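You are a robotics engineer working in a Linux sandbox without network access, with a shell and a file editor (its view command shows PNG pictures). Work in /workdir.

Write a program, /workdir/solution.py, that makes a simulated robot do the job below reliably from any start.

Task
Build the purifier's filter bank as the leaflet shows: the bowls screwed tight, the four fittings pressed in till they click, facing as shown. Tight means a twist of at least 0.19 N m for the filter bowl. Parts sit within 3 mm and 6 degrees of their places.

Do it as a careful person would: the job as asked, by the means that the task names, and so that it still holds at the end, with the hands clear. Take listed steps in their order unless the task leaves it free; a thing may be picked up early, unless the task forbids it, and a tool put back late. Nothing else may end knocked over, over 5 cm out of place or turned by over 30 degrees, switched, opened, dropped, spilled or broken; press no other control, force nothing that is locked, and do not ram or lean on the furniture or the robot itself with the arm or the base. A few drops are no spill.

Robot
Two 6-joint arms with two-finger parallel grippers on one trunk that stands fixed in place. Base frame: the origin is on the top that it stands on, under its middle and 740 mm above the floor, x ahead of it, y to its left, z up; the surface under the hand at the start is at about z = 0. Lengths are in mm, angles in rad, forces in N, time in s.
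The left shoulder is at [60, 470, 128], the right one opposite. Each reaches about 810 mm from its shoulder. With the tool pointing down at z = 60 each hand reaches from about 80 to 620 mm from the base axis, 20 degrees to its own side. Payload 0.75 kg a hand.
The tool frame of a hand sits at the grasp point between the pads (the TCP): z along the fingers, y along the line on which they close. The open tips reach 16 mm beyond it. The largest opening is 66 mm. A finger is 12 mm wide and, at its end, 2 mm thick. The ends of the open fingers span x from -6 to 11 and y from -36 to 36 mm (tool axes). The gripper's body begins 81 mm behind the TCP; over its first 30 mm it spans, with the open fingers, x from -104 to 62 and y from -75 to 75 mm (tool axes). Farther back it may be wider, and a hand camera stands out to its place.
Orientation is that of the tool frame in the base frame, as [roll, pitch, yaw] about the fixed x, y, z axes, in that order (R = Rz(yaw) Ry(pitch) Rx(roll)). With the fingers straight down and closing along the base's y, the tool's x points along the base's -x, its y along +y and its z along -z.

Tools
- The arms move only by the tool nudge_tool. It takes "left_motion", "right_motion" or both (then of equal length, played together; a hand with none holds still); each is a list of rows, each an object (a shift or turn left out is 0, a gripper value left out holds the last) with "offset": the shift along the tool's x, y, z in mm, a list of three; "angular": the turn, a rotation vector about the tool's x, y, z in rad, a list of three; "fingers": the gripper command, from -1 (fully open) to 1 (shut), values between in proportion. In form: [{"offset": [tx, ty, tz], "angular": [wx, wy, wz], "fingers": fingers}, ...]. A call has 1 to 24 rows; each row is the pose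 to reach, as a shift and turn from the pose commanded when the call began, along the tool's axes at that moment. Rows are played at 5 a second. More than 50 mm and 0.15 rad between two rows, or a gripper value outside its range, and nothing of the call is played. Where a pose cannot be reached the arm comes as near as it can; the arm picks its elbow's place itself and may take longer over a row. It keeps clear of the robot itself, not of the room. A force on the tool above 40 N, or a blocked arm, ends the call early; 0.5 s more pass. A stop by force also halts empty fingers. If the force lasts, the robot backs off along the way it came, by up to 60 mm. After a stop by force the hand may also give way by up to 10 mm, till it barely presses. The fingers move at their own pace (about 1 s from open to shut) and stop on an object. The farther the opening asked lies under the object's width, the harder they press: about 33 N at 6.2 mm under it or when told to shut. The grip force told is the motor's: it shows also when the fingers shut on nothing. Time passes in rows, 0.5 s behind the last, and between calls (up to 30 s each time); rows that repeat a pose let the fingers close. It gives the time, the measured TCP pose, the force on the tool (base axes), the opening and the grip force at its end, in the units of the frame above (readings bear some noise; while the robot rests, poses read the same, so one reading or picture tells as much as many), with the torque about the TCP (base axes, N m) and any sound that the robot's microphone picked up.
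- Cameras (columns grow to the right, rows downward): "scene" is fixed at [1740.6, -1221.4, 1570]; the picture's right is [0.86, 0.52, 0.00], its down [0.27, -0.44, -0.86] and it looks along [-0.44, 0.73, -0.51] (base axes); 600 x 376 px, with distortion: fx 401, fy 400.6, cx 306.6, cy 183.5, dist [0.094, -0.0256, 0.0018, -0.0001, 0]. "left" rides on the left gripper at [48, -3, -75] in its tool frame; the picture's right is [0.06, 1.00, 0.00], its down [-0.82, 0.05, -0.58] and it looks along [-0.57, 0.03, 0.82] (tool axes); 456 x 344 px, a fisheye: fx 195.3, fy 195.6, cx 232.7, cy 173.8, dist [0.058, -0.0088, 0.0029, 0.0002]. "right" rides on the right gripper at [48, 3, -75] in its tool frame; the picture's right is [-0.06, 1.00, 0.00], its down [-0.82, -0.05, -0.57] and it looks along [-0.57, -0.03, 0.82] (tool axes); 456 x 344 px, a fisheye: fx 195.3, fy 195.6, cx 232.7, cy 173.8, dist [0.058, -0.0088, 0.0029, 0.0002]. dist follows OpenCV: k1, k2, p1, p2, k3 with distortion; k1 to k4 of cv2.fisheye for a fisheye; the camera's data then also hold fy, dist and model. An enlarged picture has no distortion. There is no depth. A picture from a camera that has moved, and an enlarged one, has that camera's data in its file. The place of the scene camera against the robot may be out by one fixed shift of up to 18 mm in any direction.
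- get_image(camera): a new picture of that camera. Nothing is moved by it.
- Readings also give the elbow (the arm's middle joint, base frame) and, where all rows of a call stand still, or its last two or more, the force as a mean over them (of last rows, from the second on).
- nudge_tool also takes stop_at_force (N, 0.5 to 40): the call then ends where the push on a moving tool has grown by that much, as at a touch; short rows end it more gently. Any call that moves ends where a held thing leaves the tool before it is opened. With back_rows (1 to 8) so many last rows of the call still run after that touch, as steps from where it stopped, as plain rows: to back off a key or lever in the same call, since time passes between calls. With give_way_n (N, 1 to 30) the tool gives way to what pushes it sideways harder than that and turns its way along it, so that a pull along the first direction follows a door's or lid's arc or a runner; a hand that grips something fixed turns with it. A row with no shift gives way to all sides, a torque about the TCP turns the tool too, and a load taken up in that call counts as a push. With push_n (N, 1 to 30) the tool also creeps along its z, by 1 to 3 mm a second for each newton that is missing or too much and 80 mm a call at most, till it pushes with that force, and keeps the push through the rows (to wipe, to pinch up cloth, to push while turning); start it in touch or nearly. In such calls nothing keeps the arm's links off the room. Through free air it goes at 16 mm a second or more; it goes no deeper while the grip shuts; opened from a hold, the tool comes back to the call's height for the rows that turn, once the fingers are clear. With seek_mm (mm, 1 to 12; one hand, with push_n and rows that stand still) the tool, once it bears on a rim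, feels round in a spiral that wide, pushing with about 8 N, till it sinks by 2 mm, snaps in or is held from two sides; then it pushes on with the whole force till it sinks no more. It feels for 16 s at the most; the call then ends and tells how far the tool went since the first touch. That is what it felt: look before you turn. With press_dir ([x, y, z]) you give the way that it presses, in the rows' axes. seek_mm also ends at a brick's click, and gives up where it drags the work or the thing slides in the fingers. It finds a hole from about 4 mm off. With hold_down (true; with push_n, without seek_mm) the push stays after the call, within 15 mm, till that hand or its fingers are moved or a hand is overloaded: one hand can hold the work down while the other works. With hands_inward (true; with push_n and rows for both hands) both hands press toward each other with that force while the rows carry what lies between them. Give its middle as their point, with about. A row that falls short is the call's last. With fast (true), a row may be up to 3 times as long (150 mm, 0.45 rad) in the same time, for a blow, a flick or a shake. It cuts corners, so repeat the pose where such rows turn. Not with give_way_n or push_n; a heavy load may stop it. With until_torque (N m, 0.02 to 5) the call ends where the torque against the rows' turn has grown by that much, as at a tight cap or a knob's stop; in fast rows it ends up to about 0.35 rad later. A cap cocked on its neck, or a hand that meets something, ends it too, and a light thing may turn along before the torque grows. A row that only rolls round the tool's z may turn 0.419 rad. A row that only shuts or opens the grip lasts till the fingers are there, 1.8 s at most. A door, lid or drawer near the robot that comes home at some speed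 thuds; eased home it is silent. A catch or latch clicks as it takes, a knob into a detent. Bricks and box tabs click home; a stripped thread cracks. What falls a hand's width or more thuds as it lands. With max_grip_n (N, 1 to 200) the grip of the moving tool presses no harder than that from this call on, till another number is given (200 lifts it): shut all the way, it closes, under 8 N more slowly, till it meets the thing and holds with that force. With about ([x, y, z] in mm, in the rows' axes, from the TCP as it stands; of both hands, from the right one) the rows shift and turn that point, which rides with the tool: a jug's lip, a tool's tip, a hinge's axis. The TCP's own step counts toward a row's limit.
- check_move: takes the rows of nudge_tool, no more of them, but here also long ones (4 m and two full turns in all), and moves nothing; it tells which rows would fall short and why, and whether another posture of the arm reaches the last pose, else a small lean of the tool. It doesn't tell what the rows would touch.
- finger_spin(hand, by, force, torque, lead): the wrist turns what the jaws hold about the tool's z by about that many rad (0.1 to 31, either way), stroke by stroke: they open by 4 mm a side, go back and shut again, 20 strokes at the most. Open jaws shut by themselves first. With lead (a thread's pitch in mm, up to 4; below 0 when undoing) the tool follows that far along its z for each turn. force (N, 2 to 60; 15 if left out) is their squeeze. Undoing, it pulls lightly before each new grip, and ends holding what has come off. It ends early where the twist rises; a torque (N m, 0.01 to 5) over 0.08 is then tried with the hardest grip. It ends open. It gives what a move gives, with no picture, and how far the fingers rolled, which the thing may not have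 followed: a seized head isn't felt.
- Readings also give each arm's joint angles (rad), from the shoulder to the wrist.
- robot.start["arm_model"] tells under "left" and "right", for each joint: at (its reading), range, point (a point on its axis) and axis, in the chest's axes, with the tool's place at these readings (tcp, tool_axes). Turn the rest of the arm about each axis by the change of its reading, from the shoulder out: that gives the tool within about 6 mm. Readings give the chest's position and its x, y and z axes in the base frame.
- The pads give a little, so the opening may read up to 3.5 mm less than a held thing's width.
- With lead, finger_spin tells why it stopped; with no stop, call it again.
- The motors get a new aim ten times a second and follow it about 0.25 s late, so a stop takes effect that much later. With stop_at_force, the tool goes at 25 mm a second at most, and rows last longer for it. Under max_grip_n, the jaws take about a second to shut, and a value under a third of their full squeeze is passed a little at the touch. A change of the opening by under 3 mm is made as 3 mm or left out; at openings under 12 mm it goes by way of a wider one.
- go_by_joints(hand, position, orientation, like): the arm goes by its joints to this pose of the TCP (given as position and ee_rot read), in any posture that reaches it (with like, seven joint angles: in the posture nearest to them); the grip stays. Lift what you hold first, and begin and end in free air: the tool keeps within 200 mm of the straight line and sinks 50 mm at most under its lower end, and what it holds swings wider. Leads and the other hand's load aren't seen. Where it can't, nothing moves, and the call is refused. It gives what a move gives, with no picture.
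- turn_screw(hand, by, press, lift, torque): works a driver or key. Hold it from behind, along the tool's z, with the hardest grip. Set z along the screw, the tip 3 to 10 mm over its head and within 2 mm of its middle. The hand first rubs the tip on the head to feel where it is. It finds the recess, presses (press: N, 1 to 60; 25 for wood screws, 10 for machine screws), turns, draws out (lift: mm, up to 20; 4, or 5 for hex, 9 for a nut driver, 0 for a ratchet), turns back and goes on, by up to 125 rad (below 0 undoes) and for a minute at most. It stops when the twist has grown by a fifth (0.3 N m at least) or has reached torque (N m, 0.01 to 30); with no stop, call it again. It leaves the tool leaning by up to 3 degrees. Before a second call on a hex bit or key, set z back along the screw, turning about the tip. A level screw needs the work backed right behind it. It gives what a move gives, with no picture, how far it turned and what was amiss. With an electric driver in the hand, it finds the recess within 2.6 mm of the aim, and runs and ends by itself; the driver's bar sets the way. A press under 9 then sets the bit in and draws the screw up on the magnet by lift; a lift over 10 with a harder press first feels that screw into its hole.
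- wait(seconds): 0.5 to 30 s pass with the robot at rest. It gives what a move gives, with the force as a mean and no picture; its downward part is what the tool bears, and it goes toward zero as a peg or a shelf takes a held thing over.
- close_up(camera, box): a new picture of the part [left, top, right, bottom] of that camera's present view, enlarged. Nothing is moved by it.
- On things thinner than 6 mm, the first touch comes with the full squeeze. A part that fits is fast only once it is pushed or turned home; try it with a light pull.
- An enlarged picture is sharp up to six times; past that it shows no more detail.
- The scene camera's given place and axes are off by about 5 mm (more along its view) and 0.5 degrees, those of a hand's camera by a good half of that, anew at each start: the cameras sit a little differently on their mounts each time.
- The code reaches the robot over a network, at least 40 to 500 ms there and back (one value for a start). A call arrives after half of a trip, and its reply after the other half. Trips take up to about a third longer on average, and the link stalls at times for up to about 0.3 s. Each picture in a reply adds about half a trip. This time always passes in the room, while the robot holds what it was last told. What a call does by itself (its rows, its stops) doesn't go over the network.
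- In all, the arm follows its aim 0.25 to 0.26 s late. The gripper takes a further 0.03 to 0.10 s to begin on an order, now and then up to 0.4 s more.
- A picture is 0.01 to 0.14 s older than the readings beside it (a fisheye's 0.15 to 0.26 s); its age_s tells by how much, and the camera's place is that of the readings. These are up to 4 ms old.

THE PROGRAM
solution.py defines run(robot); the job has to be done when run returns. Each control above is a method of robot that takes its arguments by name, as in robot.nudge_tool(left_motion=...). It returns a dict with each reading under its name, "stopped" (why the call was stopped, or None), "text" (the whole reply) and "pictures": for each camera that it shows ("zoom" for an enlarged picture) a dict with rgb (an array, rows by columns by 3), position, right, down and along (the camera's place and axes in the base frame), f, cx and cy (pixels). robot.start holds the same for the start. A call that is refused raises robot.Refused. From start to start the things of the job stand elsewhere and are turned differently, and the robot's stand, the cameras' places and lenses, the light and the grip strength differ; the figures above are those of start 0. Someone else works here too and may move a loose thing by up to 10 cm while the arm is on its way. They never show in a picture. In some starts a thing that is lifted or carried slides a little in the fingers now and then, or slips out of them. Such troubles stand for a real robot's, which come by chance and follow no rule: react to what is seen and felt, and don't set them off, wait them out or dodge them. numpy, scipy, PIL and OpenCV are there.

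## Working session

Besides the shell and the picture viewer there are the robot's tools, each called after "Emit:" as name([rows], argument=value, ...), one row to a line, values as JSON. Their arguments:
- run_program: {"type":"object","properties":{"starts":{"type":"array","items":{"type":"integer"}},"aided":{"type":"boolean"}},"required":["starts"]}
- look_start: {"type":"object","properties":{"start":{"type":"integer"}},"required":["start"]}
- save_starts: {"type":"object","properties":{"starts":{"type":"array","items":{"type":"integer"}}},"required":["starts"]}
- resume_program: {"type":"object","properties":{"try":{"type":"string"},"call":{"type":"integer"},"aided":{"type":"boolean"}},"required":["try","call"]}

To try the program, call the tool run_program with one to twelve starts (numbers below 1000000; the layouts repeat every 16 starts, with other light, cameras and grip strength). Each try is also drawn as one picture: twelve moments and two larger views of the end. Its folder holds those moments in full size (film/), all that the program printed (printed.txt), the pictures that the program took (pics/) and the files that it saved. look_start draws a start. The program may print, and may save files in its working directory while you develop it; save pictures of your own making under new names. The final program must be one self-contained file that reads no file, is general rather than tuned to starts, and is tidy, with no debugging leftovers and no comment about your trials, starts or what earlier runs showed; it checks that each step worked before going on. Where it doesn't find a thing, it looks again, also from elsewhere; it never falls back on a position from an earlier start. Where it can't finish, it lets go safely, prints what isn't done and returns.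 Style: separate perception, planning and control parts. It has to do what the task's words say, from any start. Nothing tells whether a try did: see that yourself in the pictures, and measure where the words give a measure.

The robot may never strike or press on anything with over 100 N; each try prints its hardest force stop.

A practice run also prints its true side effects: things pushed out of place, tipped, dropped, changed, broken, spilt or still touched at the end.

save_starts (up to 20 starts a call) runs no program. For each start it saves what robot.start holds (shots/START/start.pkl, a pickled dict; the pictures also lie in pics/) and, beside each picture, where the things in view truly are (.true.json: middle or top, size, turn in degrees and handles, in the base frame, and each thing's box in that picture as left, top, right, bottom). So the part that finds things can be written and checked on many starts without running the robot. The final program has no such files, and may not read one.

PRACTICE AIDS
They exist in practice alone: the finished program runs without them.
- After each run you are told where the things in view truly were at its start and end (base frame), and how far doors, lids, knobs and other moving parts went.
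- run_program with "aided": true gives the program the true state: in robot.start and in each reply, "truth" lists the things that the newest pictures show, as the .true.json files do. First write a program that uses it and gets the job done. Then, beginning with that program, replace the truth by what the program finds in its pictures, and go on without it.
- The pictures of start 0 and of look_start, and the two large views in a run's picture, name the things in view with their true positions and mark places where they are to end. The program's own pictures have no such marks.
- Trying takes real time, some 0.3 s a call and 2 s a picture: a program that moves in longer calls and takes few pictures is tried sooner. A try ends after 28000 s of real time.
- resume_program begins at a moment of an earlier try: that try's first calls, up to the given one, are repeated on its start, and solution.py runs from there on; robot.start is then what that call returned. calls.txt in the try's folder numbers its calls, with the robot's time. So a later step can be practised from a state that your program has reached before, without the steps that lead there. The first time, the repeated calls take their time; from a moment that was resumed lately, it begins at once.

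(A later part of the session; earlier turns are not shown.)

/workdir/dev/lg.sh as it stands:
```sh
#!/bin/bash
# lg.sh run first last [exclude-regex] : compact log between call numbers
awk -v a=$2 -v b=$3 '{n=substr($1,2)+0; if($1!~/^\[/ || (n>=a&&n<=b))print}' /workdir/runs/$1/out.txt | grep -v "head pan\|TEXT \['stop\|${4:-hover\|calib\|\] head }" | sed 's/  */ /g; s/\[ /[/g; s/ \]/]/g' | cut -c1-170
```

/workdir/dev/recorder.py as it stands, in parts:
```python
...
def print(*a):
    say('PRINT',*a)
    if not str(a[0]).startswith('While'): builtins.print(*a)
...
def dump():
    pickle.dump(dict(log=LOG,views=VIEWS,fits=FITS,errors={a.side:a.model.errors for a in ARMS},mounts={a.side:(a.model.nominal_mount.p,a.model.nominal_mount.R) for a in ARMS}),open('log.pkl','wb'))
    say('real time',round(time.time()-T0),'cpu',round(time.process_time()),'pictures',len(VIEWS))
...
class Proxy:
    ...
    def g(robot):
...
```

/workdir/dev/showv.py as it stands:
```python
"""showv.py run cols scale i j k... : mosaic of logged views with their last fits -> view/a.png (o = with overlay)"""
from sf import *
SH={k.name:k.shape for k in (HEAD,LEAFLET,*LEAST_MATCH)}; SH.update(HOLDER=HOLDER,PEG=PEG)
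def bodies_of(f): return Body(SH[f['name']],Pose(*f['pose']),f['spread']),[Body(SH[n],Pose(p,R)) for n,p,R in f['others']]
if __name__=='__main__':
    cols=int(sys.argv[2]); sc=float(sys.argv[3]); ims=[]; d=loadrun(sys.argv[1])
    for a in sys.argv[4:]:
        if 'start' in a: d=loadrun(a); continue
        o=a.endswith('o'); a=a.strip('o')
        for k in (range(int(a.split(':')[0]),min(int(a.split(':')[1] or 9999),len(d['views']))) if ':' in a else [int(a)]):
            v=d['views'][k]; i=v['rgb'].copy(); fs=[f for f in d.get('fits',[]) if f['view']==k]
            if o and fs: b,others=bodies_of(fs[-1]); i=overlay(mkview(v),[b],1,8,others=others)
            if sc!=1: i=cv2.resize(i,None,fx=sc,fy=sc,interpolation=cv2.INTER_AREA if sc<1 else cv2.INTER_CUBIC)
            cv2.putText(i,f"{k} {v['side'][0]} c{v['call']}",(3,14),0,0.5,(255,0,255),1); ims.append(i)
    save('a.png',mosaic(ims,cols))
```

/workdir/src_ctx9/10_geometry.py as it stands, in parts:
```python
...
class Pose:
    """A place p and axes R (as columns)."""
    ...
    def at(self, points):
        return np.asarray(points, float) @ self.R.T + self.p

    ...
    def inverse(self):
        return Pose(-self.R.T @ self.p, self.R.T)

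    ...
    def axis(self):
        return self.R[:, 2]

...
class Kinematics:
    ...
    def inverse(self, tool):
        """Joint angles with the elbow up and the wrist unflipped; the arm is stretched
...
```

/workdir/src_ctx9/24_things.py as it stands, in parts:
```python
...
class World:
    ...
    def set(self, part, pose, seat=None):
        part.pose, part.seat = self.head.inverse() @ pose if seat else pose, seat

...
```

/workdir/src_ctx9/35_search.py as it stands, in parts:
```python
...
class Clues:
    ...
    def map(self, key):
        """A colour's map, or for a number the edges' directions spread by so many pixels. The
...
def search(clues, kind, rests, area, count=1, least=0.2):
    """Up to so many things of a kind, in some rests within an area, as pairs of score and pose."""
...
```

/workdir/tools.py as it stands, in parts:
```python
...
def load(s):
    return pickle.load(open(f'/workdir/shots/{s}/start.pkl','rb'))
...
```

View /workdir/view/a.png

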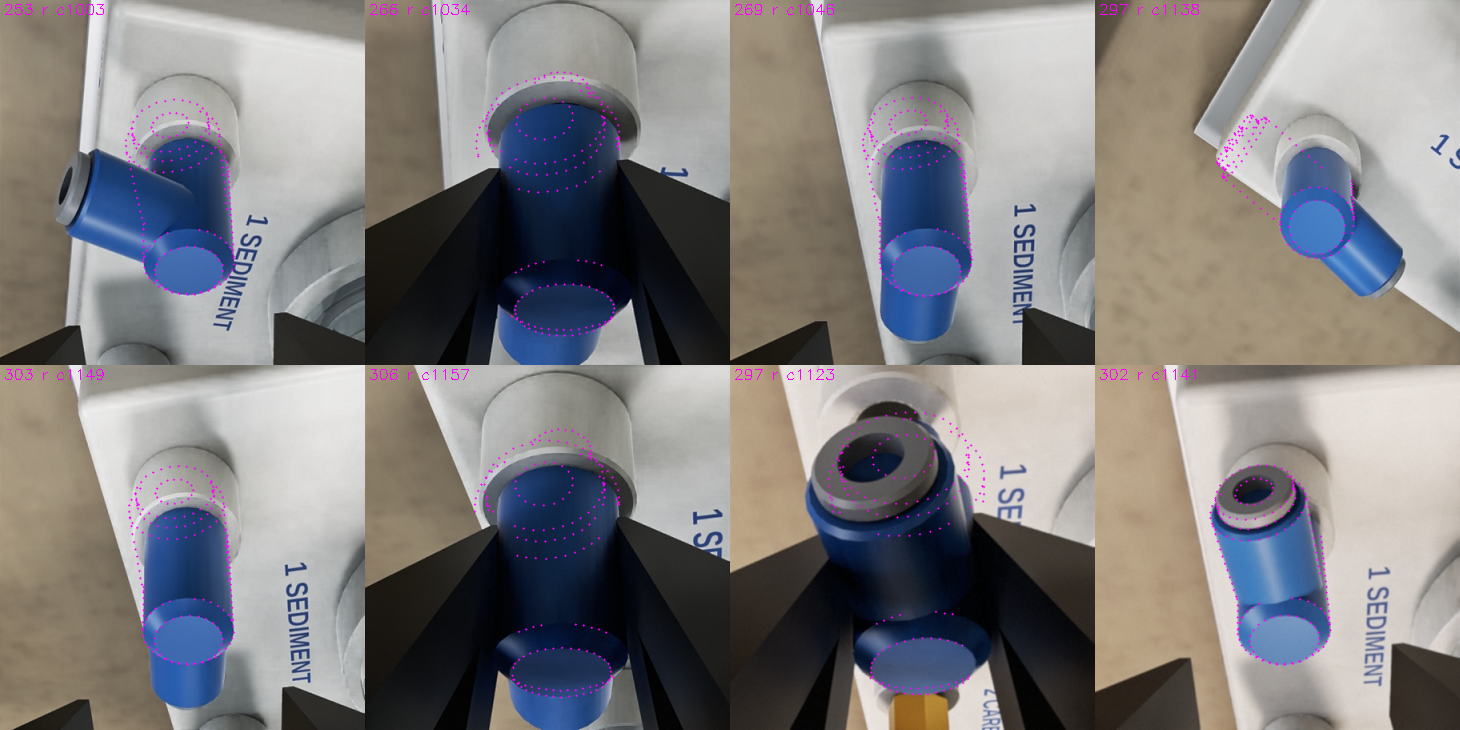

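```bash
cd /workdir; cat > dev/fitstats.py <<'E'
import sys,re,glob,numpy as np,collections
S=collections.defaultdict(list)
for f in [f for r in sys.argv[1:] for f in glob.glob(f'/workdir/runs/{r}_start*/out.txt')]:
    for l in open(f):
        m=re.search(r'\] (seated|load|loose) ([a-z ]+) (\d+) (\d+) ([\d.]+) .*match (-?[\d.]+)',l)
        if m: S[m[1],m[2]].append((float(m[5]),float(m[6]),int(m[4])))
for k,v in sorted(S.items()):
    v=np.array(v); print(f'{k[0]:7}{k[1]:20}',len(v),'share',np.percentile(v[:,0],[0,5,20,50]).round(2),'match',np.percentile(v[:,1],[0,5,20,50]).round(2),'n',int(v[:,2].min()))
E
python3 dev/fitstats.py 024; cat src/10_geometry.py | sed -n 1,95p
```

```text
load   blue inlet elbow     74 share [0.32 0.34 0.64 0.7 ] match [0.18 0.23 0.4  0.47] n 135
load   carbon cartridge     22 share [0.59 0.6  0.64 0.67] match [0.28 0.29 0.47 0.52] n 118
load   core tube            99 share [0.63 0.7  0.74 0.79] match [0.48 0.52 0.54 0.57] n 85
load   end cap              65 share [0.74 0.75 0.78 0.84] match [0.15 0.46 0.5  0.52] n 186
load   filter bowl          92 share [0.46 0.49 0.55 0.6 ] match [0.2  0.24 0.33 0.38] n 90
load   mineral cartridge    23 share [0.59 0.59 0.6  0.63] match [0.45 0.46 0.51 0.54] n 118
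load   pressure gauge       43 share [0.39 0.56 0.63 0.7 ] match [0.14 0.24 0.27 0.33] n 101
load   red stopper          21 share [0.47 0.5  0.52 0.54] match [0.31 0.31 0.34 0.36] n 142
load   rubber seal          97 share [0.66 0.74 0.79 0.85] match [0.42 0.43 0.46 0.49] n 119
load   sediment cartridge   26 share [0.55 0.58 0.73 0.79] match [0.   0.07 0.34 0.47] n 123
load   yellow outlet elbow  18 share [0.65 0.66 0.72 0.78] match [0.28 0.29 0.32 0.38] n 182
loose  blue inlet elbow     22 share [0.73 0.76 0.78 0.82] match [0.36 0.39 0.4  0.42] n 107
loose  carbon cartridge     14 share [0.64 0.67 0.71 0.74] match [0.59 0.59 0.61 0.62] n 135
loose  core tube            66 share [0.61 0.69 0.72 0.86] match [0.47 0.57 0.6  0.65] n 101
loose  end cap              42 share [0.8  0.82 0.85 0.89] match [0.53 0.63 0.65 0.66] n 221
loose  filter bowl          45 share [0.45 0.48 0.55 0.6 ] match [0.24 0.28 0.34 0.39] n 118
loose  mineral cartridge    14 share [0.68 0.69 0.73 0.78] match [0.48 0.49 0.53 0.56] n 121
loose  pressure gauge       22 share [0.47 0.48 0.51 0.62] match [0.22 0.24 0.29 0.32] n 136
loose  red stopper          12 share [0.6  0.64 0.7  0.73] match [0.33 0.34 0.35 0.44] n 110
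loose  rubber seal          60 share [0.8  0.84 0.91 0.96] match [0.6  0.65 0.67 0.68] n 168
loose  sediment cartridge   14 share [0.71 0.72 0.74 0.79] match [0.32 0.38 0.43 0.52] n 153
loose  yellow outlet elbow  12 share [0.82 0.83 0.85 0.88] match [0.5  0.52 0.56 0.58] n 204
seated blue inlet elbow     71 share [0.44 0.46 0.74 0.81] match [0.18 0.22 0.35 0.53] n 117
seated carbon cartridge     10 share [0.44 0.45 0.51 0.66] match [0.25 0.28 0.35 0.48] n 118
seated core tube            33 share [0.63 0.65 0.69 0.78] match [0.54 0.57 0.59 0.62] n 99
seated end cap              21 share [0.8  0.83 0.87 0.9 ] match [0.65 0.65 0.66 0.66] n 222
seated filter bowl          45 share [0.44 0.45 0.5  0.54] match [0.21 0.24 0.29 0.41] n 139
seated mineral cartridge    10 share [0.65 0.65 0.66 0.72] match [0.45 0.5  0.56 0.57] n 113
seated pressure gauge       39 share [0.29 0.6  0.66 0.75] match [0.07 0.24 0.32 0.38] n 132
seated red stopper          6 share [0.71 0.72 0.74 0.76] match [0.34 0.34 0.34 0.44] n 102
seated rubber seal          97 share [0.15 0.2  0.38 0.92] match [0.   0.   0.24 0.4 ] n 64
seated sediment cartridge   16 share [0.57 0.61 0.64 0.68] match [0.19 0.2  0.28 0.32] n 130
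seated yellow outlet elbow  12 share [0.75 0.75 0.77 0.81] match [0.5  0.51 0.52 0.53] n 150
# ======================================================================================
# Geometry
# ======================================================================================

X, Y, Z = np.eye(3)
DEG = np.pi / 180


def turn(vector):
    """The rotation matrix of a rotation vector."""
    return cv2.Rodrigues(np.asarray(vector, float))[0]


def turn_vector(matrix):
    return Rotation.from_matrix(matrix).as_rotvec()


def unit(v):
    return v / (np.linalg.norm(v, axis=-1, keepdims=True) + 1e-12)


def wrap(angle):
    return (angle + np.pi) % (2 * np.pi) - np.pi


def bearing(v):
    return float(np.arctan2(v[1], v[0]))


def turn_between(a, b):
    """The shortest rotation that takes the unit vector a to b."""
    axis = np.cross(a, b)
    return turn(unit(axis) * np.arctan2(np.linalg.norm(axis), a @ b))


def twist_length(twist):
    return max(np.linalg.norm(twist[:3]), 290 * np.linalg.norm(twist[3:]))


class Pose:
    """A place p and axes R (as columns)."""

    def __init__(self, p=(0, 0, 0), R=np.eye(3)):
        self.p, self.R = np.array(p, float), np.array(R, float)

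    def __matmul__(self, other):
        return Pose(self.at(other.p), self.R @ other.R)

    def at(self, points):
        return np.asarray(points, float) @ self.R.T + self.p

    def local(self, points):
        return (np.asarray(points, float) - self.p) @ self.R

    def inverse(self):
        return Pose(-self.R.T @ self.p, self.R.T)

    def shifted(self, step):
        return Pose(self.p + step, self.R)

    def twisted(self, twist):
        """Shifted by twist[:3] and turned about its own origin by twist[3:]."""
        return Pose(self.p + twist[:3], turn(twist[3:]) @ self.R)

    def twist_to(self, other):
        return np.r_[other.p - self.p, turn_vector(other.R @ self.R.T)]

    def turned_about(self, point, vector):
        R = turn(vector)
        return Pose(point + R @ (self.p - point), R @ self.R)

    @property
    def axis(self):
        return self.R[:, 2]

    @property
    def yaw(self):
        return bearing(self.R[:, 0])


def upright(p, yaw=0.0):
    return Pose(p, turn(Z * yaw))


def tool_axes(heading, lean):
    """Tool axes with level jaws, the fingers leaning from straight down toward a heading."""
    return turn(Z * heading) @ turn(Y * (np.pi - lean))


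def lean_of(tool):
    return float(np.arccos(np.clip(-tool.axis[2], -1, 1)))


class Kinematics:
    """One arm: waist, shoulder, elbow, forearm roll, wrist pitch and wrist roll."""
```

```bash
cd /workdir; python3 - <<'E'
import re,glob,numpy as np
for f in sorted(glob.glob('runs/024_start*/out.txt'))+sorted(glob.glob('runs/01[5-9]_start*/out.txt')):
    for l in open(f):
        m=re.search(r'\] (load|loose|head) ([a-z ]*?) ?(\d+) (\d+) ([\d.]+) \[(.*?)\]',l)
        if m:
            t=np.array(m[6].split(),float); lim={'load':3.5,'loose':7,'head':8}[m[1]]
            if float(m[5])>0.45 and (np.linalg.norm(t[:3])>lim or m[1]=='load' and np.linalg.norm(t[3:])>5): print(f.split('/')[1],re.sub(' +',' ',l.strip())[:110])
E
dev/lg.sh 024_start25 283 300 "hover\|calib" | cut -c1-130
```

```text
024_start16 [836 1075s] load filter bowl 238 117 0.56 [-4.4 -0.4 1.1 0.1 -2.4 -0.1] match 0.32
024_start16 [848 1092s] load filter bowl 240 124 0.57 [ 4.1 0.2 -5. -0.1 3.9 0.1] match 0.39
024_start16 [974 1257s] load filter bowl 266 113 0.58 [-5. -0.4 -5.9 0.2 -2.8 -0.1] match 0.36
024_start19 [335 450s] load rubber seal 110 178 0.89 [ 3.1 -0.3 2.9 -0.9 -4.7 0.6] match 0.55
024_start19 [335 450s] load rubber seal 110 179 0.66 [ 3.7 -0.4 2.7 0.1 -1. -0.1] match 0.56
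024_start19 [338 452s] load rubber seal 112 177 0.9 [ 3.1 -0.2 2.8 -1. -4.8 0.7] match 0.56
024_start19 [338 452s] load rubber seal 112 177 0.88 [ 3.1 -0.2 2.8 -1.1 -4.8 0.6] match 0.56
024_start19 [668 849s] load filter bowl 202 125 0.48 [ 4.7 2.1 -4.2 -0.9 3.6 0.7] match 0.38
024_start19 [933 1204s] load filter bowl 250 111 0.68 [-4.9 -1. 0.3 -0.1 -3.7 -0.5] match 0.46
024_start19 [935 1208s] load filter bowl 251 119 0.6 [ 4.6 -0. -0.9 0. 2.9 -0. ] match 0.45
024_start19 [1082 1406s] load blue inlet elbow 285 187 0.7 [-0.6 -1.4 -0.6 -0.2 -1.1 -5.3] match 0.55
024_start19 [1179 1534s] load red stopper 315 161 0.64 [-3.6 0.4 2.4 -0.5 -3.4 0.7] match 0.31
024_start21 [119 231s] load pressure gauge 44 115 0.6 [ 4.5 -0.6 7.5 0.1 -5.3 -0.7] match 0.31
024_start21 [232 393s] load rubber seal 81 170 0.83 [ 3.1 0.6 2.2 0.3 0.8 -0.3] match 0.56
024_start21 [232 393s] load rubber seal 81 169 0.83 [ 3.1 0.6 2.2 0.3 0.8 -0.3] match 0.56
024_start21 [235 396s] load rubber seal 83 170 0.81 [ 3.2 0.6 2.2 0.2 0.9 -0.2] match 0.56
024_start22 [528 696s] load carbon cartridge 155 126 0.6 [ 4.9 -1.2 3.5 0.1 3. -0.1] match 0.47
024_start22 [800 1044s] load filter bowl 226 131 0.47 [-0.5 -1.9 -4. 1. 1.5 -0.7] match 0.28
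024_start22 [823 1066s] load filter bowl 234 118 0.63 [ 0.5 -1.6 4.7 0.6 -1.9 -0.5] match 0.36
024_start23 [136 253s] load pressure gauge 50 115 0.73 [ 3.4 0. -2.7 0. 6. 0.1] match 0.28
024_start23 [161 289s] load core tube 56 90 0.72 [-2.6 0.8 2.3 -0.2 -1.7 0.2] match 0.53
024_start25 [997 1512s] load filter bowl 267 119 0.64 [-3.5 0.9 4.3 0. -2.7 0.3] match 0.35
024_start27 [92 170s] loose pressure gauge 35 189 0.5 [ 0. 7.2 -1.6 0.4 1.8 -1.1] match 0.33
024_start27 [97 176s] load pressure gauge 36 101 0.6 [-10.3 2.2 3.9 -3.1 -4.5 1.2] match 0.27
024_start27 [99 180s] load pressure gauge 37 113 0.75 [ 3.9 0.3 -2.8 -0.7 5.9 -0.6] match 0.29
024_start27 [563 738s] load filter bowl 169 141 0.65 [-0.4 -0.3 -3.9 0.3 1.2 -0.3] match 0.51
024_start27 [701 925s] load filter bowl 197 127 0.58 [-3.2 0.4 2.8 -0. -0.9 0.1] match 0.39
024_start27 [713 941s] load filter bowl 199 134 0.57 [ 2.7 -0.5 -2.5 0. 0.6 0.1] match 0.26
024_start27 [849 1131s] load filter bowl 222 105 0.64 [ 0.1 -2.3 3. 0.7 -1. -1.1] match 0.34
024_start29 [104 198s] load pressure gauge 37 162 0.65 [ 4.1 0.1 -3.2 -0.2 6.9 -0. ] match 0.28
024_start29 [130 229s] load pressure gauge 47 149 0.56 [-5.2 0.4 2.1 0.9 -6.6 1.4] match 0.32
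024_start29 [151 254s] load core tube 56 89 0.71 [-2.3 1. 2.6 -0.2 -0.4 0.4] match 0.52
024_start29 [975 1391s] load filter bowl 257 106 0.7 [ 0.6 -2.4 -4.5 0.7 2.3 -1. ] match 0.33
024_start29 [1202 1709s] load pressure gauge 311 138 0.72 [-1.1 0.1 7.1 -0.3 0.1 -0.3] match 0.26
024_start29 [1215 1730s] head 315 121 0.62 [-7.9 6. 0.5 -0.1 -0. -0.1]
024_start30 [61 125s] load blue inlet elbow 24 161 0.59 [ 0.3 0.1 -4.8 0.2 1.3 -0.3] match 0.31
024_start30 [489 649s] load sediment cartridge 140 131 0.82 [ 2.8 1.3 -1.8 -0.8 1.3 0.2] match 0.5
024_start30 [875 1140s] load filter bowl 228 103 0.6 [-2.9 0.7 2.4 -0.5 -1.5 0.5] match 0.39
024_start30 [878 1148s] load filter bowl 229 90 0.58 [ 2.9 -1.3 -2.9 0.4 1.4 -0.6] match 0.31
024_start31 [101 184s] load pressure gauge 37 145 0.63 [ 3. 0.1 -2.2 -0.1 5.3 0.1] match 0.25
015_start0 [112 199s] load pressure gauge 44 107 0.59 [10.6 0.1 9.8 0.4 -5.4 0. ] match 0.31
015_start0 [114 204s] load pressure gauge 45 110 0.77 [-2.7 0.2 5.6 -0.6 -4.3 0.2] match 0.45
015_start1 [77 151s] load blue inlet elbow 27 175 0.59 [ 0.6 1. -4.9 0.1 0.9 0.5] match 0.37
015_start1 [79 156s] load blue inlet elbow 28 165 0.59 [-1.8 0.2 6.2 0.2 0.2 0.1] match 0.47
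015_start1 [141 220s] load core tube 48 90 0.82 [-1.4 -0.5 4.6 0.4 -1.9 -0.2] match 0.56
015_start2 [190 290s] loose pressure gauge 51 192 0.47 [-0.6 8.8 -1.2 0.4 1.8 -2.7] match 0.28
015_start2 [195 297s] load pressure gauge 52 95 0.68 [-6.9 0.9 -0.9 -1.9 -1.7 -0.1] match 0.25
015_start2 [197 301s] load pressure gauge 53 106 0.73 [-0.9 -0.1 3.9 -0.5 1.4 -0.1] match 0.35
015_start2 [232 343s] load core tube 64 94 0.77 [ 2.6 0.4 -2.7 -0.1 0.6 0.1] match 0.56
015_start5 [130 228s] load pressure gauge 47 100 0.73 [ 1.9 0.3 -2.9 -0. 5.4 0.4] match 0.31
015_start5 [135 235s] load pressure gauge 50 96 0.78 [-2. -0.2 3.3 0.1 -4.7 -0.3] match 0.38
015_start6 [140 227s] load pressure gauge 50 105 0.69 [ 3. 0.3 -6. 0.2 4.5 0.2] match 0.22
017_start5 [12 382s] load rubber seal 3 163 0.87 [ 2.2 -0.5 -0.1 2.2 5.3 -2.3] match 0.53
[283 456s] push 7.3 [-1. -0.6 56.] lag 0.0 aside [-0.7 1.1] F [2.8, 2.3, 11.3] 
[284 458s] push 7.3 [-0.7 -0.3 41.6] lag 0.6 aside [-0.2 1.4] F [3.2, 2.0, 10.1] 
[285 460s] push 7.6 [0.9 0.3 27.1] lag 0.5 aside [0.2 1.6] F [2.8, 1.1, 16.4] 
[286 461s] push 7.9 [0.8 0.2 27.1] lag 2.1 aside [-0.3 1.5] F [1.7, 0.3, 19.6] 
[287 463s] push 13.9 [0.9 0.2 27.3] lag 2.3 aside [-0.6 1.4] F [-4.6, -7.5, 21.3] 
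[291 467s] head 92 114 0.74 [-0. 1. 0.3 -0. -0. -0.1]
[292 467s] seated rubber seal 93 115 0.93 [0.5 1.4 27.3] [1.8 0.1] yaw 50.0 match 0.4
[292 467s] PUSH 0.1 right hd/lean [50, 10]
[294 471s] head 94 128 0.78 [-0.3 -0.2 0.2 -0. -0. 0.]
[296 474s] head 95 36 0.75 [0.1 -0.2 0.1 0. 0. 0.]
[296 474s] head 95 27 0.78 [-5.1 0.8 0.1 -0. -0. 3.7]
[297 474s] head 96 39 0.82 [0.2 -0.1 0.2 -0. 0. 0.]
[297 474s] head 96 39 0.82 [0.3 -0.1 0.3 -0. 0. -0.]
[297 474s] PRINT While fitting the rubber seal: the filter head is not where it was.
```

```bash
cd /workdir; python3 - <<'E'
import pickle,glob,numpy as np
np.set_printoptions(suppress=True,linewidth=220,precision=1)
F=[]
for r in glob.glob('runs/024_start*'):
    d=pickle.load(open(r+'/log.pkl','rb'))
    for i,(name,k,rep,cmd,t) in enumerate(d['log']):
        for s in('left','right'):
            if s+'_motion' in k and rep[s+'_position'][2]>175 and i+1<len(d['log']) and d['log'][i+1][0]=='close_up':
                F.append((*rep[s+'_wrist_force'],np.linalg.norm(np.array(rep[s+'_position'])-cmd[s][0])))
F=np.array(F); print(len(F)); print(np.percentile(F[:,2],[0,1,50,99,99.9,100]),np.percentile(np.linalg.norm(F[:,:2],axis=1),[50,90,99,99.9,100]),np.percentile(F[:,3],[50,90,99,100]))
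E
```

```text
712
[-19.7  -5.6  -2.2   4.    4.5   4.8] [ 5.4  8.2  9.7 11.3 11.8] [ 82.  380.5 436.6 480.3]
```

```bash
cd /workdir; python3 - <<'E'
import re,glob
num=lambda s:[float(x) for x in re.findall(r'-?\d+\.?\d*',s)]
for f in sorted(glob.glob('runs/024_start*/out.txt')):
    step='';on=False;out=[]
    for l in open(f):
        t=l.split('] ',1)[-1]
        if 'STEP' in t: step=t
        if 'seal' not in step: continue
        if t.startswith('MOVE'): on=True; line=''
        elif on and t.startswith('  push'): n=num(t); line+=f'{n[0]:.0f}:{n[3]:.1f}/{n[9]:.0f} '
        elif on and t.startswith('seated'): n=num(t); out.append(line+f'=>{n[5]}'); on=False
    print(f[14:16],' | '.join(out)[:230])
E
```

```text
16 0:120.2/3 1:120.0/1 7:118.0/17 8:118.1/13 12:117.9/20 =>118.2 | 0:119.4/6 2:118.5/10 8:118.1/15 =>118.5 | 0:121.0/10 3:120.8/16 9:120.7/23 12:120.4/24 =>118.2
17 
18 0:119.0/9 1:118.7/10 7:118.4/17 =>117.2 | 0:118.0/11 1:117.7/6 7:118.0/6 =>117.4
19 0:119.8/3 1:119.7/5 7:117.8/16 8:117.9/7 12:117.7/18 =>118.1 | 0:121.1/8 2:119.9/8 4:119.1/10 10:117.9/16 11:117.7/17 12:117.7/18 =>115.5 | 0:118.3/8 1:117.3/12 7:117.1/9 =>117.2
21 0:123.0/6 2:122.5/9 8:121.5/13 12:118.0/19 12:117.8/20 =>116.9 | 0:118.3/5 1:118.3/2 7:117.9/7 =>118.5
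22 0:120.2/3 2:120.1/7 8:117.5/12 8:117.4/14 12:117.2/19 =>117.2 | 0:118.1/11 1:118.0/2 7:117.1/12 =>116.1 | 0:119.9/10 3:118.5/7 4:116.8/9 5:116.6/10 11:116.2/18 =>116.5
23 0:120.2/6 2:118.8/7 3:118.7/4 9:117.5/14 =>117.1 | 0:119.0/6 2:117.4/8 2:117.3/3 8:116.6/14 =>116.6 | 0:117.8/9 1:117.0/9 7:114.4/12 7:113.5/13 12:109.7/23 11:109.6/21 12:109.6/26 =>111.9
25 0:118.5/11 1:118.3/2 7:118.1/14 =>116.9 | 0:120.8/7 2:120.6/8 8:119.6/18 12:119.4/20 =>118.9 | 0:119.1/10 2:118.6/10 8:118.8/15 =>118.6
27 0:119.0/4 1:119.0/3 7:118.5/12 =>118.2 | 0:117.7/10 1:117.5/7 7:117.4/13 =>117.5 | 0:119.4/7 2:117.9/8 4:117.7/4 10:117.3/16 =>117.3
29 0:120.4/5 2:118.4/8 3:118.0/10 9:117.0/12 =>116.5 | 0:120.0/5 2:117.8/8 3:117.6/7 9:116.2/14 9:116.1/10 12:116.0/17 =>116.5 | 0:117.8/10 1:117.8/-1 7:117.5/11 =>117.6
30 0:119.5/6 1:119.6/3 7:119.7/10 12:119.1/21 =>119.2 | 0:119.4/9 2:119.2/8 8:119.2/13 =>118.8 | 0:120.3/13 2:120.2/11 8:120.2/19 12:120.1/26 =>119.1
31 0:117.9/6 1:117.7/3 7:117.7/10 =>118.0 | 0:119.1/8 2:118.4/8 8:117.6/18 =>118.1
```

```bash
cd /workdir/dev; export OMP_NUM_THREADS=1 OPENBLAS_NUM_THREADS=1; grep "load filter bowl" ../runs/024_start16/out.txt | sed 's/  */ /g' | cut -c1-100 | tail -9; python3 showv.py 024_start16 4 0.85 264o 266o 238o 240o 264 266 238 240
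```

```text
[823 1061s] load filter bowl 233 116 0.59 [-0.1 -0.1 2.9 0. -1.3 -0. ] match 0.39
[825 1066s] load filter bowl 234 117 0.48 [-0.1 -0.1 -0. 0.1 -0.1 -0. ] match 0.25
[828 1067s] load filter bowl 236 117 0.49 [-0.1 0.3 -0.2 -0.3 -0. 0.1] match 0.26
[836 1075s] load filter bowl 238 117 0.56 [-4.4 -0.4 1.1 0.1 -2.4 -0.1] match 0.32
[848 1092s] load filter bowl 240 124 0.57 [ 4.1 0.2 -5. -0.1 3.9 0.1] match 0.39
[962 1245s] load filter bowl 261 121 0.6 [-0.4 0.4 -0.4 -0.2 -0.4 0.1] match 0.47
[964 1248s] load filter bowl 262 121 0.58 [-3.2 0.5 0.2 -0.6 -1.6 -0. ] match 0.34
[967 1250s] load filter bowl 264 122 0.53 [-0.6 0. 0.2 0. -0.5 0. ] match 0.36
[974 1257s] load filter bowl 266 113 0.58 [-5. -0.4 -5.9 0.2 -2.8 -0.1] match 0.36
```

View /workdir/view/a.png

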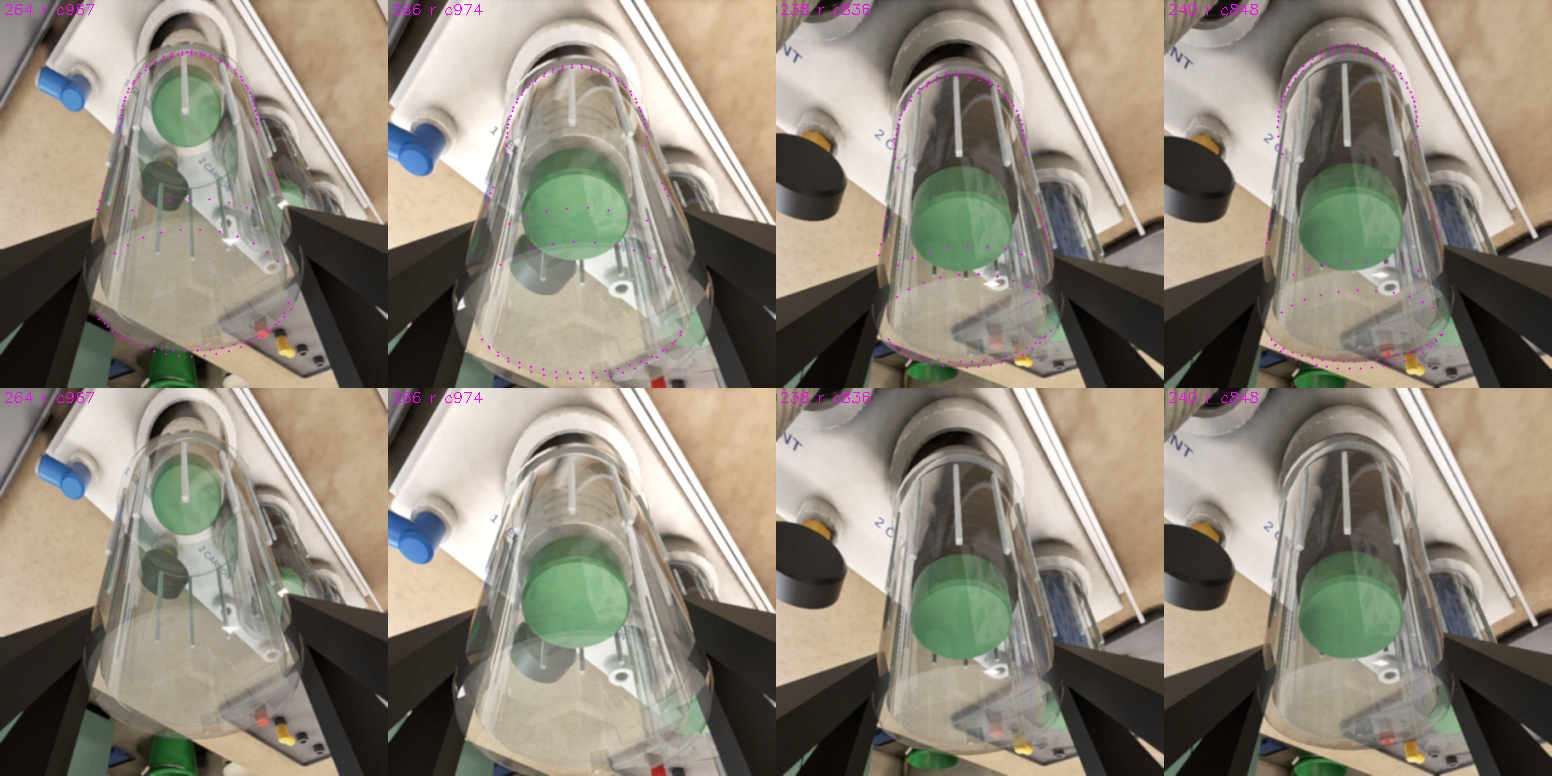

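```bash
cd /workdir/dev; export OMP_NUM_THREADS=1 OPENBLAS_NUM_THREADS=1; cat > t42.py <<'E'
from sf import *
import glob
S=[]
for r in sorted(glob.glob('/workdir/runs/024_start*')):
    d=pickle.load(open(r+'/log.pkl','rb')); last=-9; seen=set()
    for f in d['fits']:
        if f['name']=='filter bowl' and f['who']=='follow_load' and f['view'] not in seen:
            seen.add(f['view']); v=d['views'][f['view']]; tool=Pose(*v['tool'])
            prev=[g for g in d['fits'] if g['name']=='filter bowl' and g['view']<f['view']][-1]
            if prev['who']!='follow_load': first=tool.inverse()@Pose(*f['prior'])
            T=min((t for t in v['truth'] if t['name']=='filter bowl'),key=lambda t:np.linalg.norm(np.array(t['centre'])-tool.p))
            v=dict(v); v['truth']=None
            S.append(dict(run=r[-2:],k=f['view'],v=v,first=(first.p,first.R),pose=f['pose'],T=T,share=f['share']))
pickle.dump(S,open('bowl_loads.pkl','wb')); print(len(S))
for s in S[:60]:
    tool=Pose(*s['v']['tool']); a=tool@Pose(*s['first']); b=Pose(*s['pose']); c=np.array(s['T']['centre'])
    print(s['run'],s['k'],'grasp-time',tool.R.T@(a.at(Z*56)-c),round(np.degrees(np.arccos(a.axis[2]))),'fit',tool.R.T@(b.at(Z*56)-c),round(np.degrees(np.arccos(b.axis[2]))),'true tilt',s['T']['tilt'],round(s['share'],2))
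E
python3 t42.py | sed 's/  */ /g' | head -48
```

```text
92
16 204 grasp-time [-2.85 -6.38 -5.54] 89 fit [-4.48 -5.92 -6.85] 92 true tilt 91 0.56
16 205 grasp-time [-0.25 3.66 4.34] 2 fit [-2.06 4.24 2.83] 0 true tilt 0 0.56
16 207 grasp-time [-0.38 3.51 4.26] 2 fit [-2.23 4.15 2.81] 0 true tilt 0 0.57
16 209 grasp-time [-0.67 2.13 4.56] 3 fit [-2.49 2.74 3.16] 1 true tilt 1 0.52
16 233 grasp-time [-7.34 -0.02 0.94] 0 fit [-6.29 -0.07 3.32] 1 true tilt 0 0.59
16 234 grasp-time [-4.25 1.13 0.87] 2 fit [-3.2 1.08 3.19] 0 true tilt 2 0.48
16 236 grasp-time [-3.77 1.42 0.68] 2 fit [-2.76 1.45 2.76] 0 true tilt 1 0.49
16 238 grasp-time [-3. 0.23 1.06] 1 fit [-4.14 0.05 3.35] 3 true tilt 1 0.56
16 240 grasp-time [-3.07 0.36 1.11] 4 fit [-3.68 0.26 -0.11] 4 true tilt 4 0.57
16 261 grasp-time [-5.88 0.07 0.55] 0 fit [-5.97 0.23 0.02] 0 true tilt 0 0.6
16 262 grasp-time [-4.84 0.32 0.79] 1 fit [-6.66 0.38 0.08] 1 true tilt 1 0.58
16 264 grasp-time [-4.67 0.35 0.71] 2 fit [-6.58 0.43 0.13] 0 true tilt 2 0.53
16 266 grasp-time [-2.51 -0.99 13.95] 2 fit [-6.77 -1.13 6.9 ] 3 true tilt 2 0.58
19 197 grasp-time [ 4.91 6.82 -3.95] 0 fit [ 4.71 6.22 -4.59] 0 true tilt 0 0.65
19 198 grasp-time [ 5.05 2.71 -2.21] 1 fit [ 5.35 1.84 -3.17] 1 true tilt 1 0.64
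19 200 grasp-time [ 5.22 3.32 -1.95] 1 fit [ 5.55 2.38 -1.89] 1 true tilt 1 0.53
19 202 grasp-time [2.98 2.08 0.38] 1 fit [ 5.12 2.08 -1.62] 3 true tilt 5 0.48
19 225 grasp-time [ 8.55 1.67 -6.14] 1 fit [ 8.96 0.79 -4.91] 0 true tilt 0 0.62
19 226 grasp-time [ 6.12 2.32 -3.76] 2 fit [ 6.95 1.05 -3.31] 0 true tilt 1 0.55
19 228 grasp-time [ 5.87 2.37 -3.64] 1 fit [ 6.7 1. -2.92] 0 true tilt 1 0.58
19 230 grasp-time [ 5.78 2.09 -3.75] 1 fit [ 6.5 0.89 -3.55] 0 true tilt 0 0.55
19 250 grasp-time [10.53 -1.24 -4.82] 0 fit [ 9.23 -2.17 -5.34] 3 true tilt 0 0.68
19 251 grasp-time [ 7.34 3.7 -2.8 ] 4 fit [ 7.87 2.81 -3.64] 4 true tilt 4 0.6
19 253 grasp-time [ 7.08 2.56 -3.35] 1 fit [ 7.46 1.62 -4.08] 1 true tilt 1 0.54
19 255 grasp-time [ 7.12 2.94 -2.77] 1 fit [ 7.44 2.06 -4.22] 0 true tilt 0 0.61
22 197 grasp-time [ 0.57 -0.05 -0.81] 0 fit [-0.53 -0.34 -2.22] 0 true tilt 0 0.62
22 198 grasp-time [ 1.41 2.28 -1.09] 1 fit [ 0.53 1.82 -2.84] 1 true tilt 1 0.55
22 200 grasp-time [ 1.24 2.29 -1.13] 1 fit [ 1.42 1.72 -1.08] 0 true tilt 1 0.6
22 202 grasp-time [ 1.74 1.96 -0.76] 1 fit [2.73 1.1 0.65] 0 true tilt 1 0.57
22 221 grasp-time [ 1.9 0.6 -0.59] 0 fit [ 0.66 0.73 -0.37] 1 true tilt 1 0.73
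22 222 grasp-time [ 2.34 1.08 -0.1 ] 1 fit [ 1.39 1.11 -0.03] 0 true tilt 1 0.69
22 224 grasp-time [ 1.7 1.21 -0.92] 1 fit [ 0.9 1.14 -0.96] 1 true tilt 1 0.72
22 226 grasp-time [5.39 2.72 9.58] 1 fit [2.89 1.99 6.35] 2 true tilt 4 0.47
22 234 grasp-time [-0.56 2.06 -6.15] 1 fit [ 1.45 1.26 -2.44] 1 true tilt 1 0.63
22 235 grasp-time [-0.99 2.16 -6.25] 2 fit [ 1.49 1.36 -0.94] 0 true tilt 1 0.69
22 237 grasp-time [-1.31 2.02 -6.07] 2 fit [ 1.2 1.23 -0.81] 0 true tilt 1 0.66
22 239 grasp-time [-0.43 1.94 -6.04] 2 fit [ 2.03 1.22 -0.75] 0 true tilt 1 0.65
22 264 grasp-time [ 0.55 -0.59 -0.88] 0 fit [-0.81 -0.78 -0.92] 2 true tilt 0 0.62
22 265 grasp-time [ 1.21 1.13 -1.2 ] 1 fit [ 0.29 0.81 -0.23] 1 true tilt 2 0.6
22 267 grasp-time [ 0.86 0.23 -1.47] 1 fit [ 0.3 -0.2 0.41] 0 true tilt 2 0.6
22 269 grasp-time [ 0.56 0.43 -2.12] 1 fit [ 0.13 0.12 -0.89] 0 true tilt 2 0.65
25 211 grasp-time [-4.35 6.7 5.46] 1 fit [-5.39 6.6 8.42] 2 true tilt 0 0.66
25 212 grasp-time [-3.81 -2.15 4.67] 1 fit [-5.31 -2.8 6.62] 1 true tilt 2 0.54
25 214 grasp-time [-3.35 -2. 4.65] 2 fit [-5.93 -2.9 5.62] 0 true tilt 3 0.55
25 216 grasp-time [-2.99 -2.42 4.33] 3 fit [-5.37 -3.21 3.8 ] 1 true tilt 3 0.59
25 234 grasp-time [-8.44 -3.54 4.42] 0 fit [-8.49 -3.53 4.61] 0 true tilt 0 0.59
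25 235 grasp-time [-6.02 -2.77 3.42] 0 fit [-5.86 -2.63 3.57] 0 true tilt 1 0.6
```

```bash
cd /workdir; cat > dev/ct.py <<'E'
"""ct.py run name a b: calls with the truth of the nearest thing of a name"""
import pickle,sys,numpy as np
np.set_printoptions(suppress=True,linewidth=220,precision=1)
d=pickle.load(open(f'/workdir/runs/{sys.argv[1]}/log.pkl','rb')); a,b=map(int,sys.argv[3:5])
for i,(name,k,r,cmd,t) in enumerate(d['log'][a-1:b],a):
    s='left' if 'left_motion' in k else 'right' if 'right_motion' in k else None
    if not s: continue
    p=np.array(r[s+'_position']); T=[t for t in r.get('truth') or [] if sys.argv[2] in t['name']]
    t=min(T,key=lambda t:np.linalg.norm(np.array(t['centre'])-p)) if T else None
    print(i,len(k[s+'_motion']),p,'F',np.array(r[s+'_wrist_force']),r[s+'_grip_width'],t and (np.array(t['centre']).astype(int).tolist(),t['tilt'],round(t['centre'][2]-p[2])),r.get('heard',''))
E
python3 dev/ct.py 024_start16 bowl 962 979 | sed 's/  */ /g'; python3 dev/ct.py 024_start22 bowl 790 812| sed 's/  */ /g'; dev/lg.sh 024_start22 790 824 | cut -c1-100
```

```text
963 12 [ 379.3 -137.3 232.5] F [1.2 0.3 1.7] 53.1 ([377, -133, 193], 1, -40) 
966 3 [ 380.5 -138.4 229.6] F [-3.6 -3.3 -3.8] 53.1 ([378, -135, 190], 2, -40) 
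969 2 [ 380.5 -137.9 228. ] F [-4.6 -3.8 -3.8] 53.1 ([377, -135, 188], 3, -40) 
970 2 [ 382.7 -138.1 226.7] F [4.6 5.2 1.5] 53.1 ([380, -135, 187], 2, -40) 
971 2 [ 382. -137.7 223.8] F [4.7 4.3 2. ] 53.1 ([379, -134, 184], 2, -40) 
972 3 [ 381.6 -138.4 213.8] F [5.3 5.1 2.2] 53.1 ([379, -135, 175], 2, -39) 
973 8 [ 381.1 -138.3 145.1] F [0.2 0.4 1.1] 53.1 ([377, -134, 119], 2, -26) 
976 3 [ 381.7 -137.9 133.8] F [-4.4 -3.6 -1.7] 53.1 ([377, -135, 107], 1, -27) 
977 2 [ 382. -138.1 132.5] F [-0.3 1. 1.2] 53.1 ([377, -135, 106], 1, -26) 
978 4 [ 383.3 -138. 122.4] F [0.1 0.8 5. ] 53.1 ([378, -135, 96], 1, -26) 
979 2 [ 383.9 -136.6 121.8] F [2.1 3.1 8.7] 53.1 ([379, -133, 95], 2, -27) 
792 3 [383.8 16. 234.3] F [-4.4 -6.2 -4.2] 52.4 ([383, 17, 190], 1, -44) 
795 2 [385. 15.4 234.4] F [ 2. 3.2 -0.5] 52.4 ([385, 16, 191], 1, -43) 
796 2 [385.1 16.8 232.1] F [4.4 6.2 1.8] 52.4 ([385, 18, 188], 0, -44) 
797 2 [385. 15.9 228.9] F [ 2. 2.5 -1. ] 52.4 ([385, 17, 185], 1, -44) 
798 3 [383.9 16.1 216.6] F [4.1 7. 0.7] 52.4 ([383, 17, 173], 1, -44) 
799 8 [384. 17.5 152.5] F [0.4 1.2 0.7] 51.8 ([383, 16, 119], 4, -34) 
802 3 [385.3 13.9 140.2] F [4.1 6.7 0. ] 51.8 ([383, 14, 106], 2, -34) 
803 2 [385.3 13.9 140.1] F [1.8 2.6 0.1] 51.8 ([383, 14, 106], 1, -34) 
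804 2 [385.3 13.8 140.1] F [2.3 2.3 0.6] 51.8 ([383, 14, 106], 1, -34) 
805 2 [386.1 13.5 139.3] F [ 2.2 3.4 -0.2] 51.8 ([384, 14, 105], 2, -34) 
806 3 [386.2 14.6 130.5] F [0.4 1. 0.9] 51.8 ([384, 15, 96], 2, -34) 
807 2 [386.1 14.5 129.7] F [-2.2 -2.2 3. ] 51.8 ([384, 15, 96], 2, -34) 
808 2 [386. 14.5 129.7] F [-1.3 0.1 -1.5] 51.8 ([384, 15, 96], 2, -34) 
809 2 [385.9 14.4 129.8] F [-0.9 -0.5 -1. ] 61.9 ([385, 21, 93], 7, -37) 
810 6 [369.8 -12.3 174.9] F [4.3 5.3 0. ] 61.9 ([385, 21, 93], 7, -82) 
[790 1035s] load filter bowl 222 126 0.69 [-0. 0. 0.1 -0.1 -0.4 0.] match 0.42
[793 1037s] load filter bowl 224 123 0.72 [-0.1 0. 0.1 -0.1 -0.4 0.] match 0.41
[798 1041s] TRY filter bowl 0 1.2 [-0.2 1. -10.4] F [4.1, 7.0, 0.7]
[800 1044s] load filter bowl 226 131 0.47 [-0.5 -1.9 -4. 1. 1.5 -0.7] match 0.28
[806 1050s] TRY filter bowl 0 1.2 [1.4 -0.3 -5.8] F [0.4, 1.0, 0.9]
[807 1050s] low 30.0 [1.2 -0.3 33.4] F [-2.2, -2.2, 3.0]
[812 1054s] seated filter bowl 229 150 0.45 [0.1 0.7 40.] [-0.1 1.5] yaw 60.0 match 0.21
[812 1054s] MOVE 0.5 right [383. 17. 40.] -> (-17.0, 0.0) hd/lean [59, 34]
[815 1057s] seated filter bowl 231 144 0.48 [-0. -0.4 39.4] [-0.4 -0.2] yaw 60.0 match 0.28
[818 1059s] seated filter bowl 233 147 0.48 [0.1 -0. 38.2] [0.6 -0.] yaw 60.0 match 0.23
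[820 1062s] at grasp [0.7 0.4 -0.6]
[821 1064s] gripped 51.5 31.7 [-0.3 1.1 -0.4]
[823 1066s] load filter bowl 234 118 0.63 [0.5 -1.6 4.7 0.6 -1.9 -0.5] match 0.36
```

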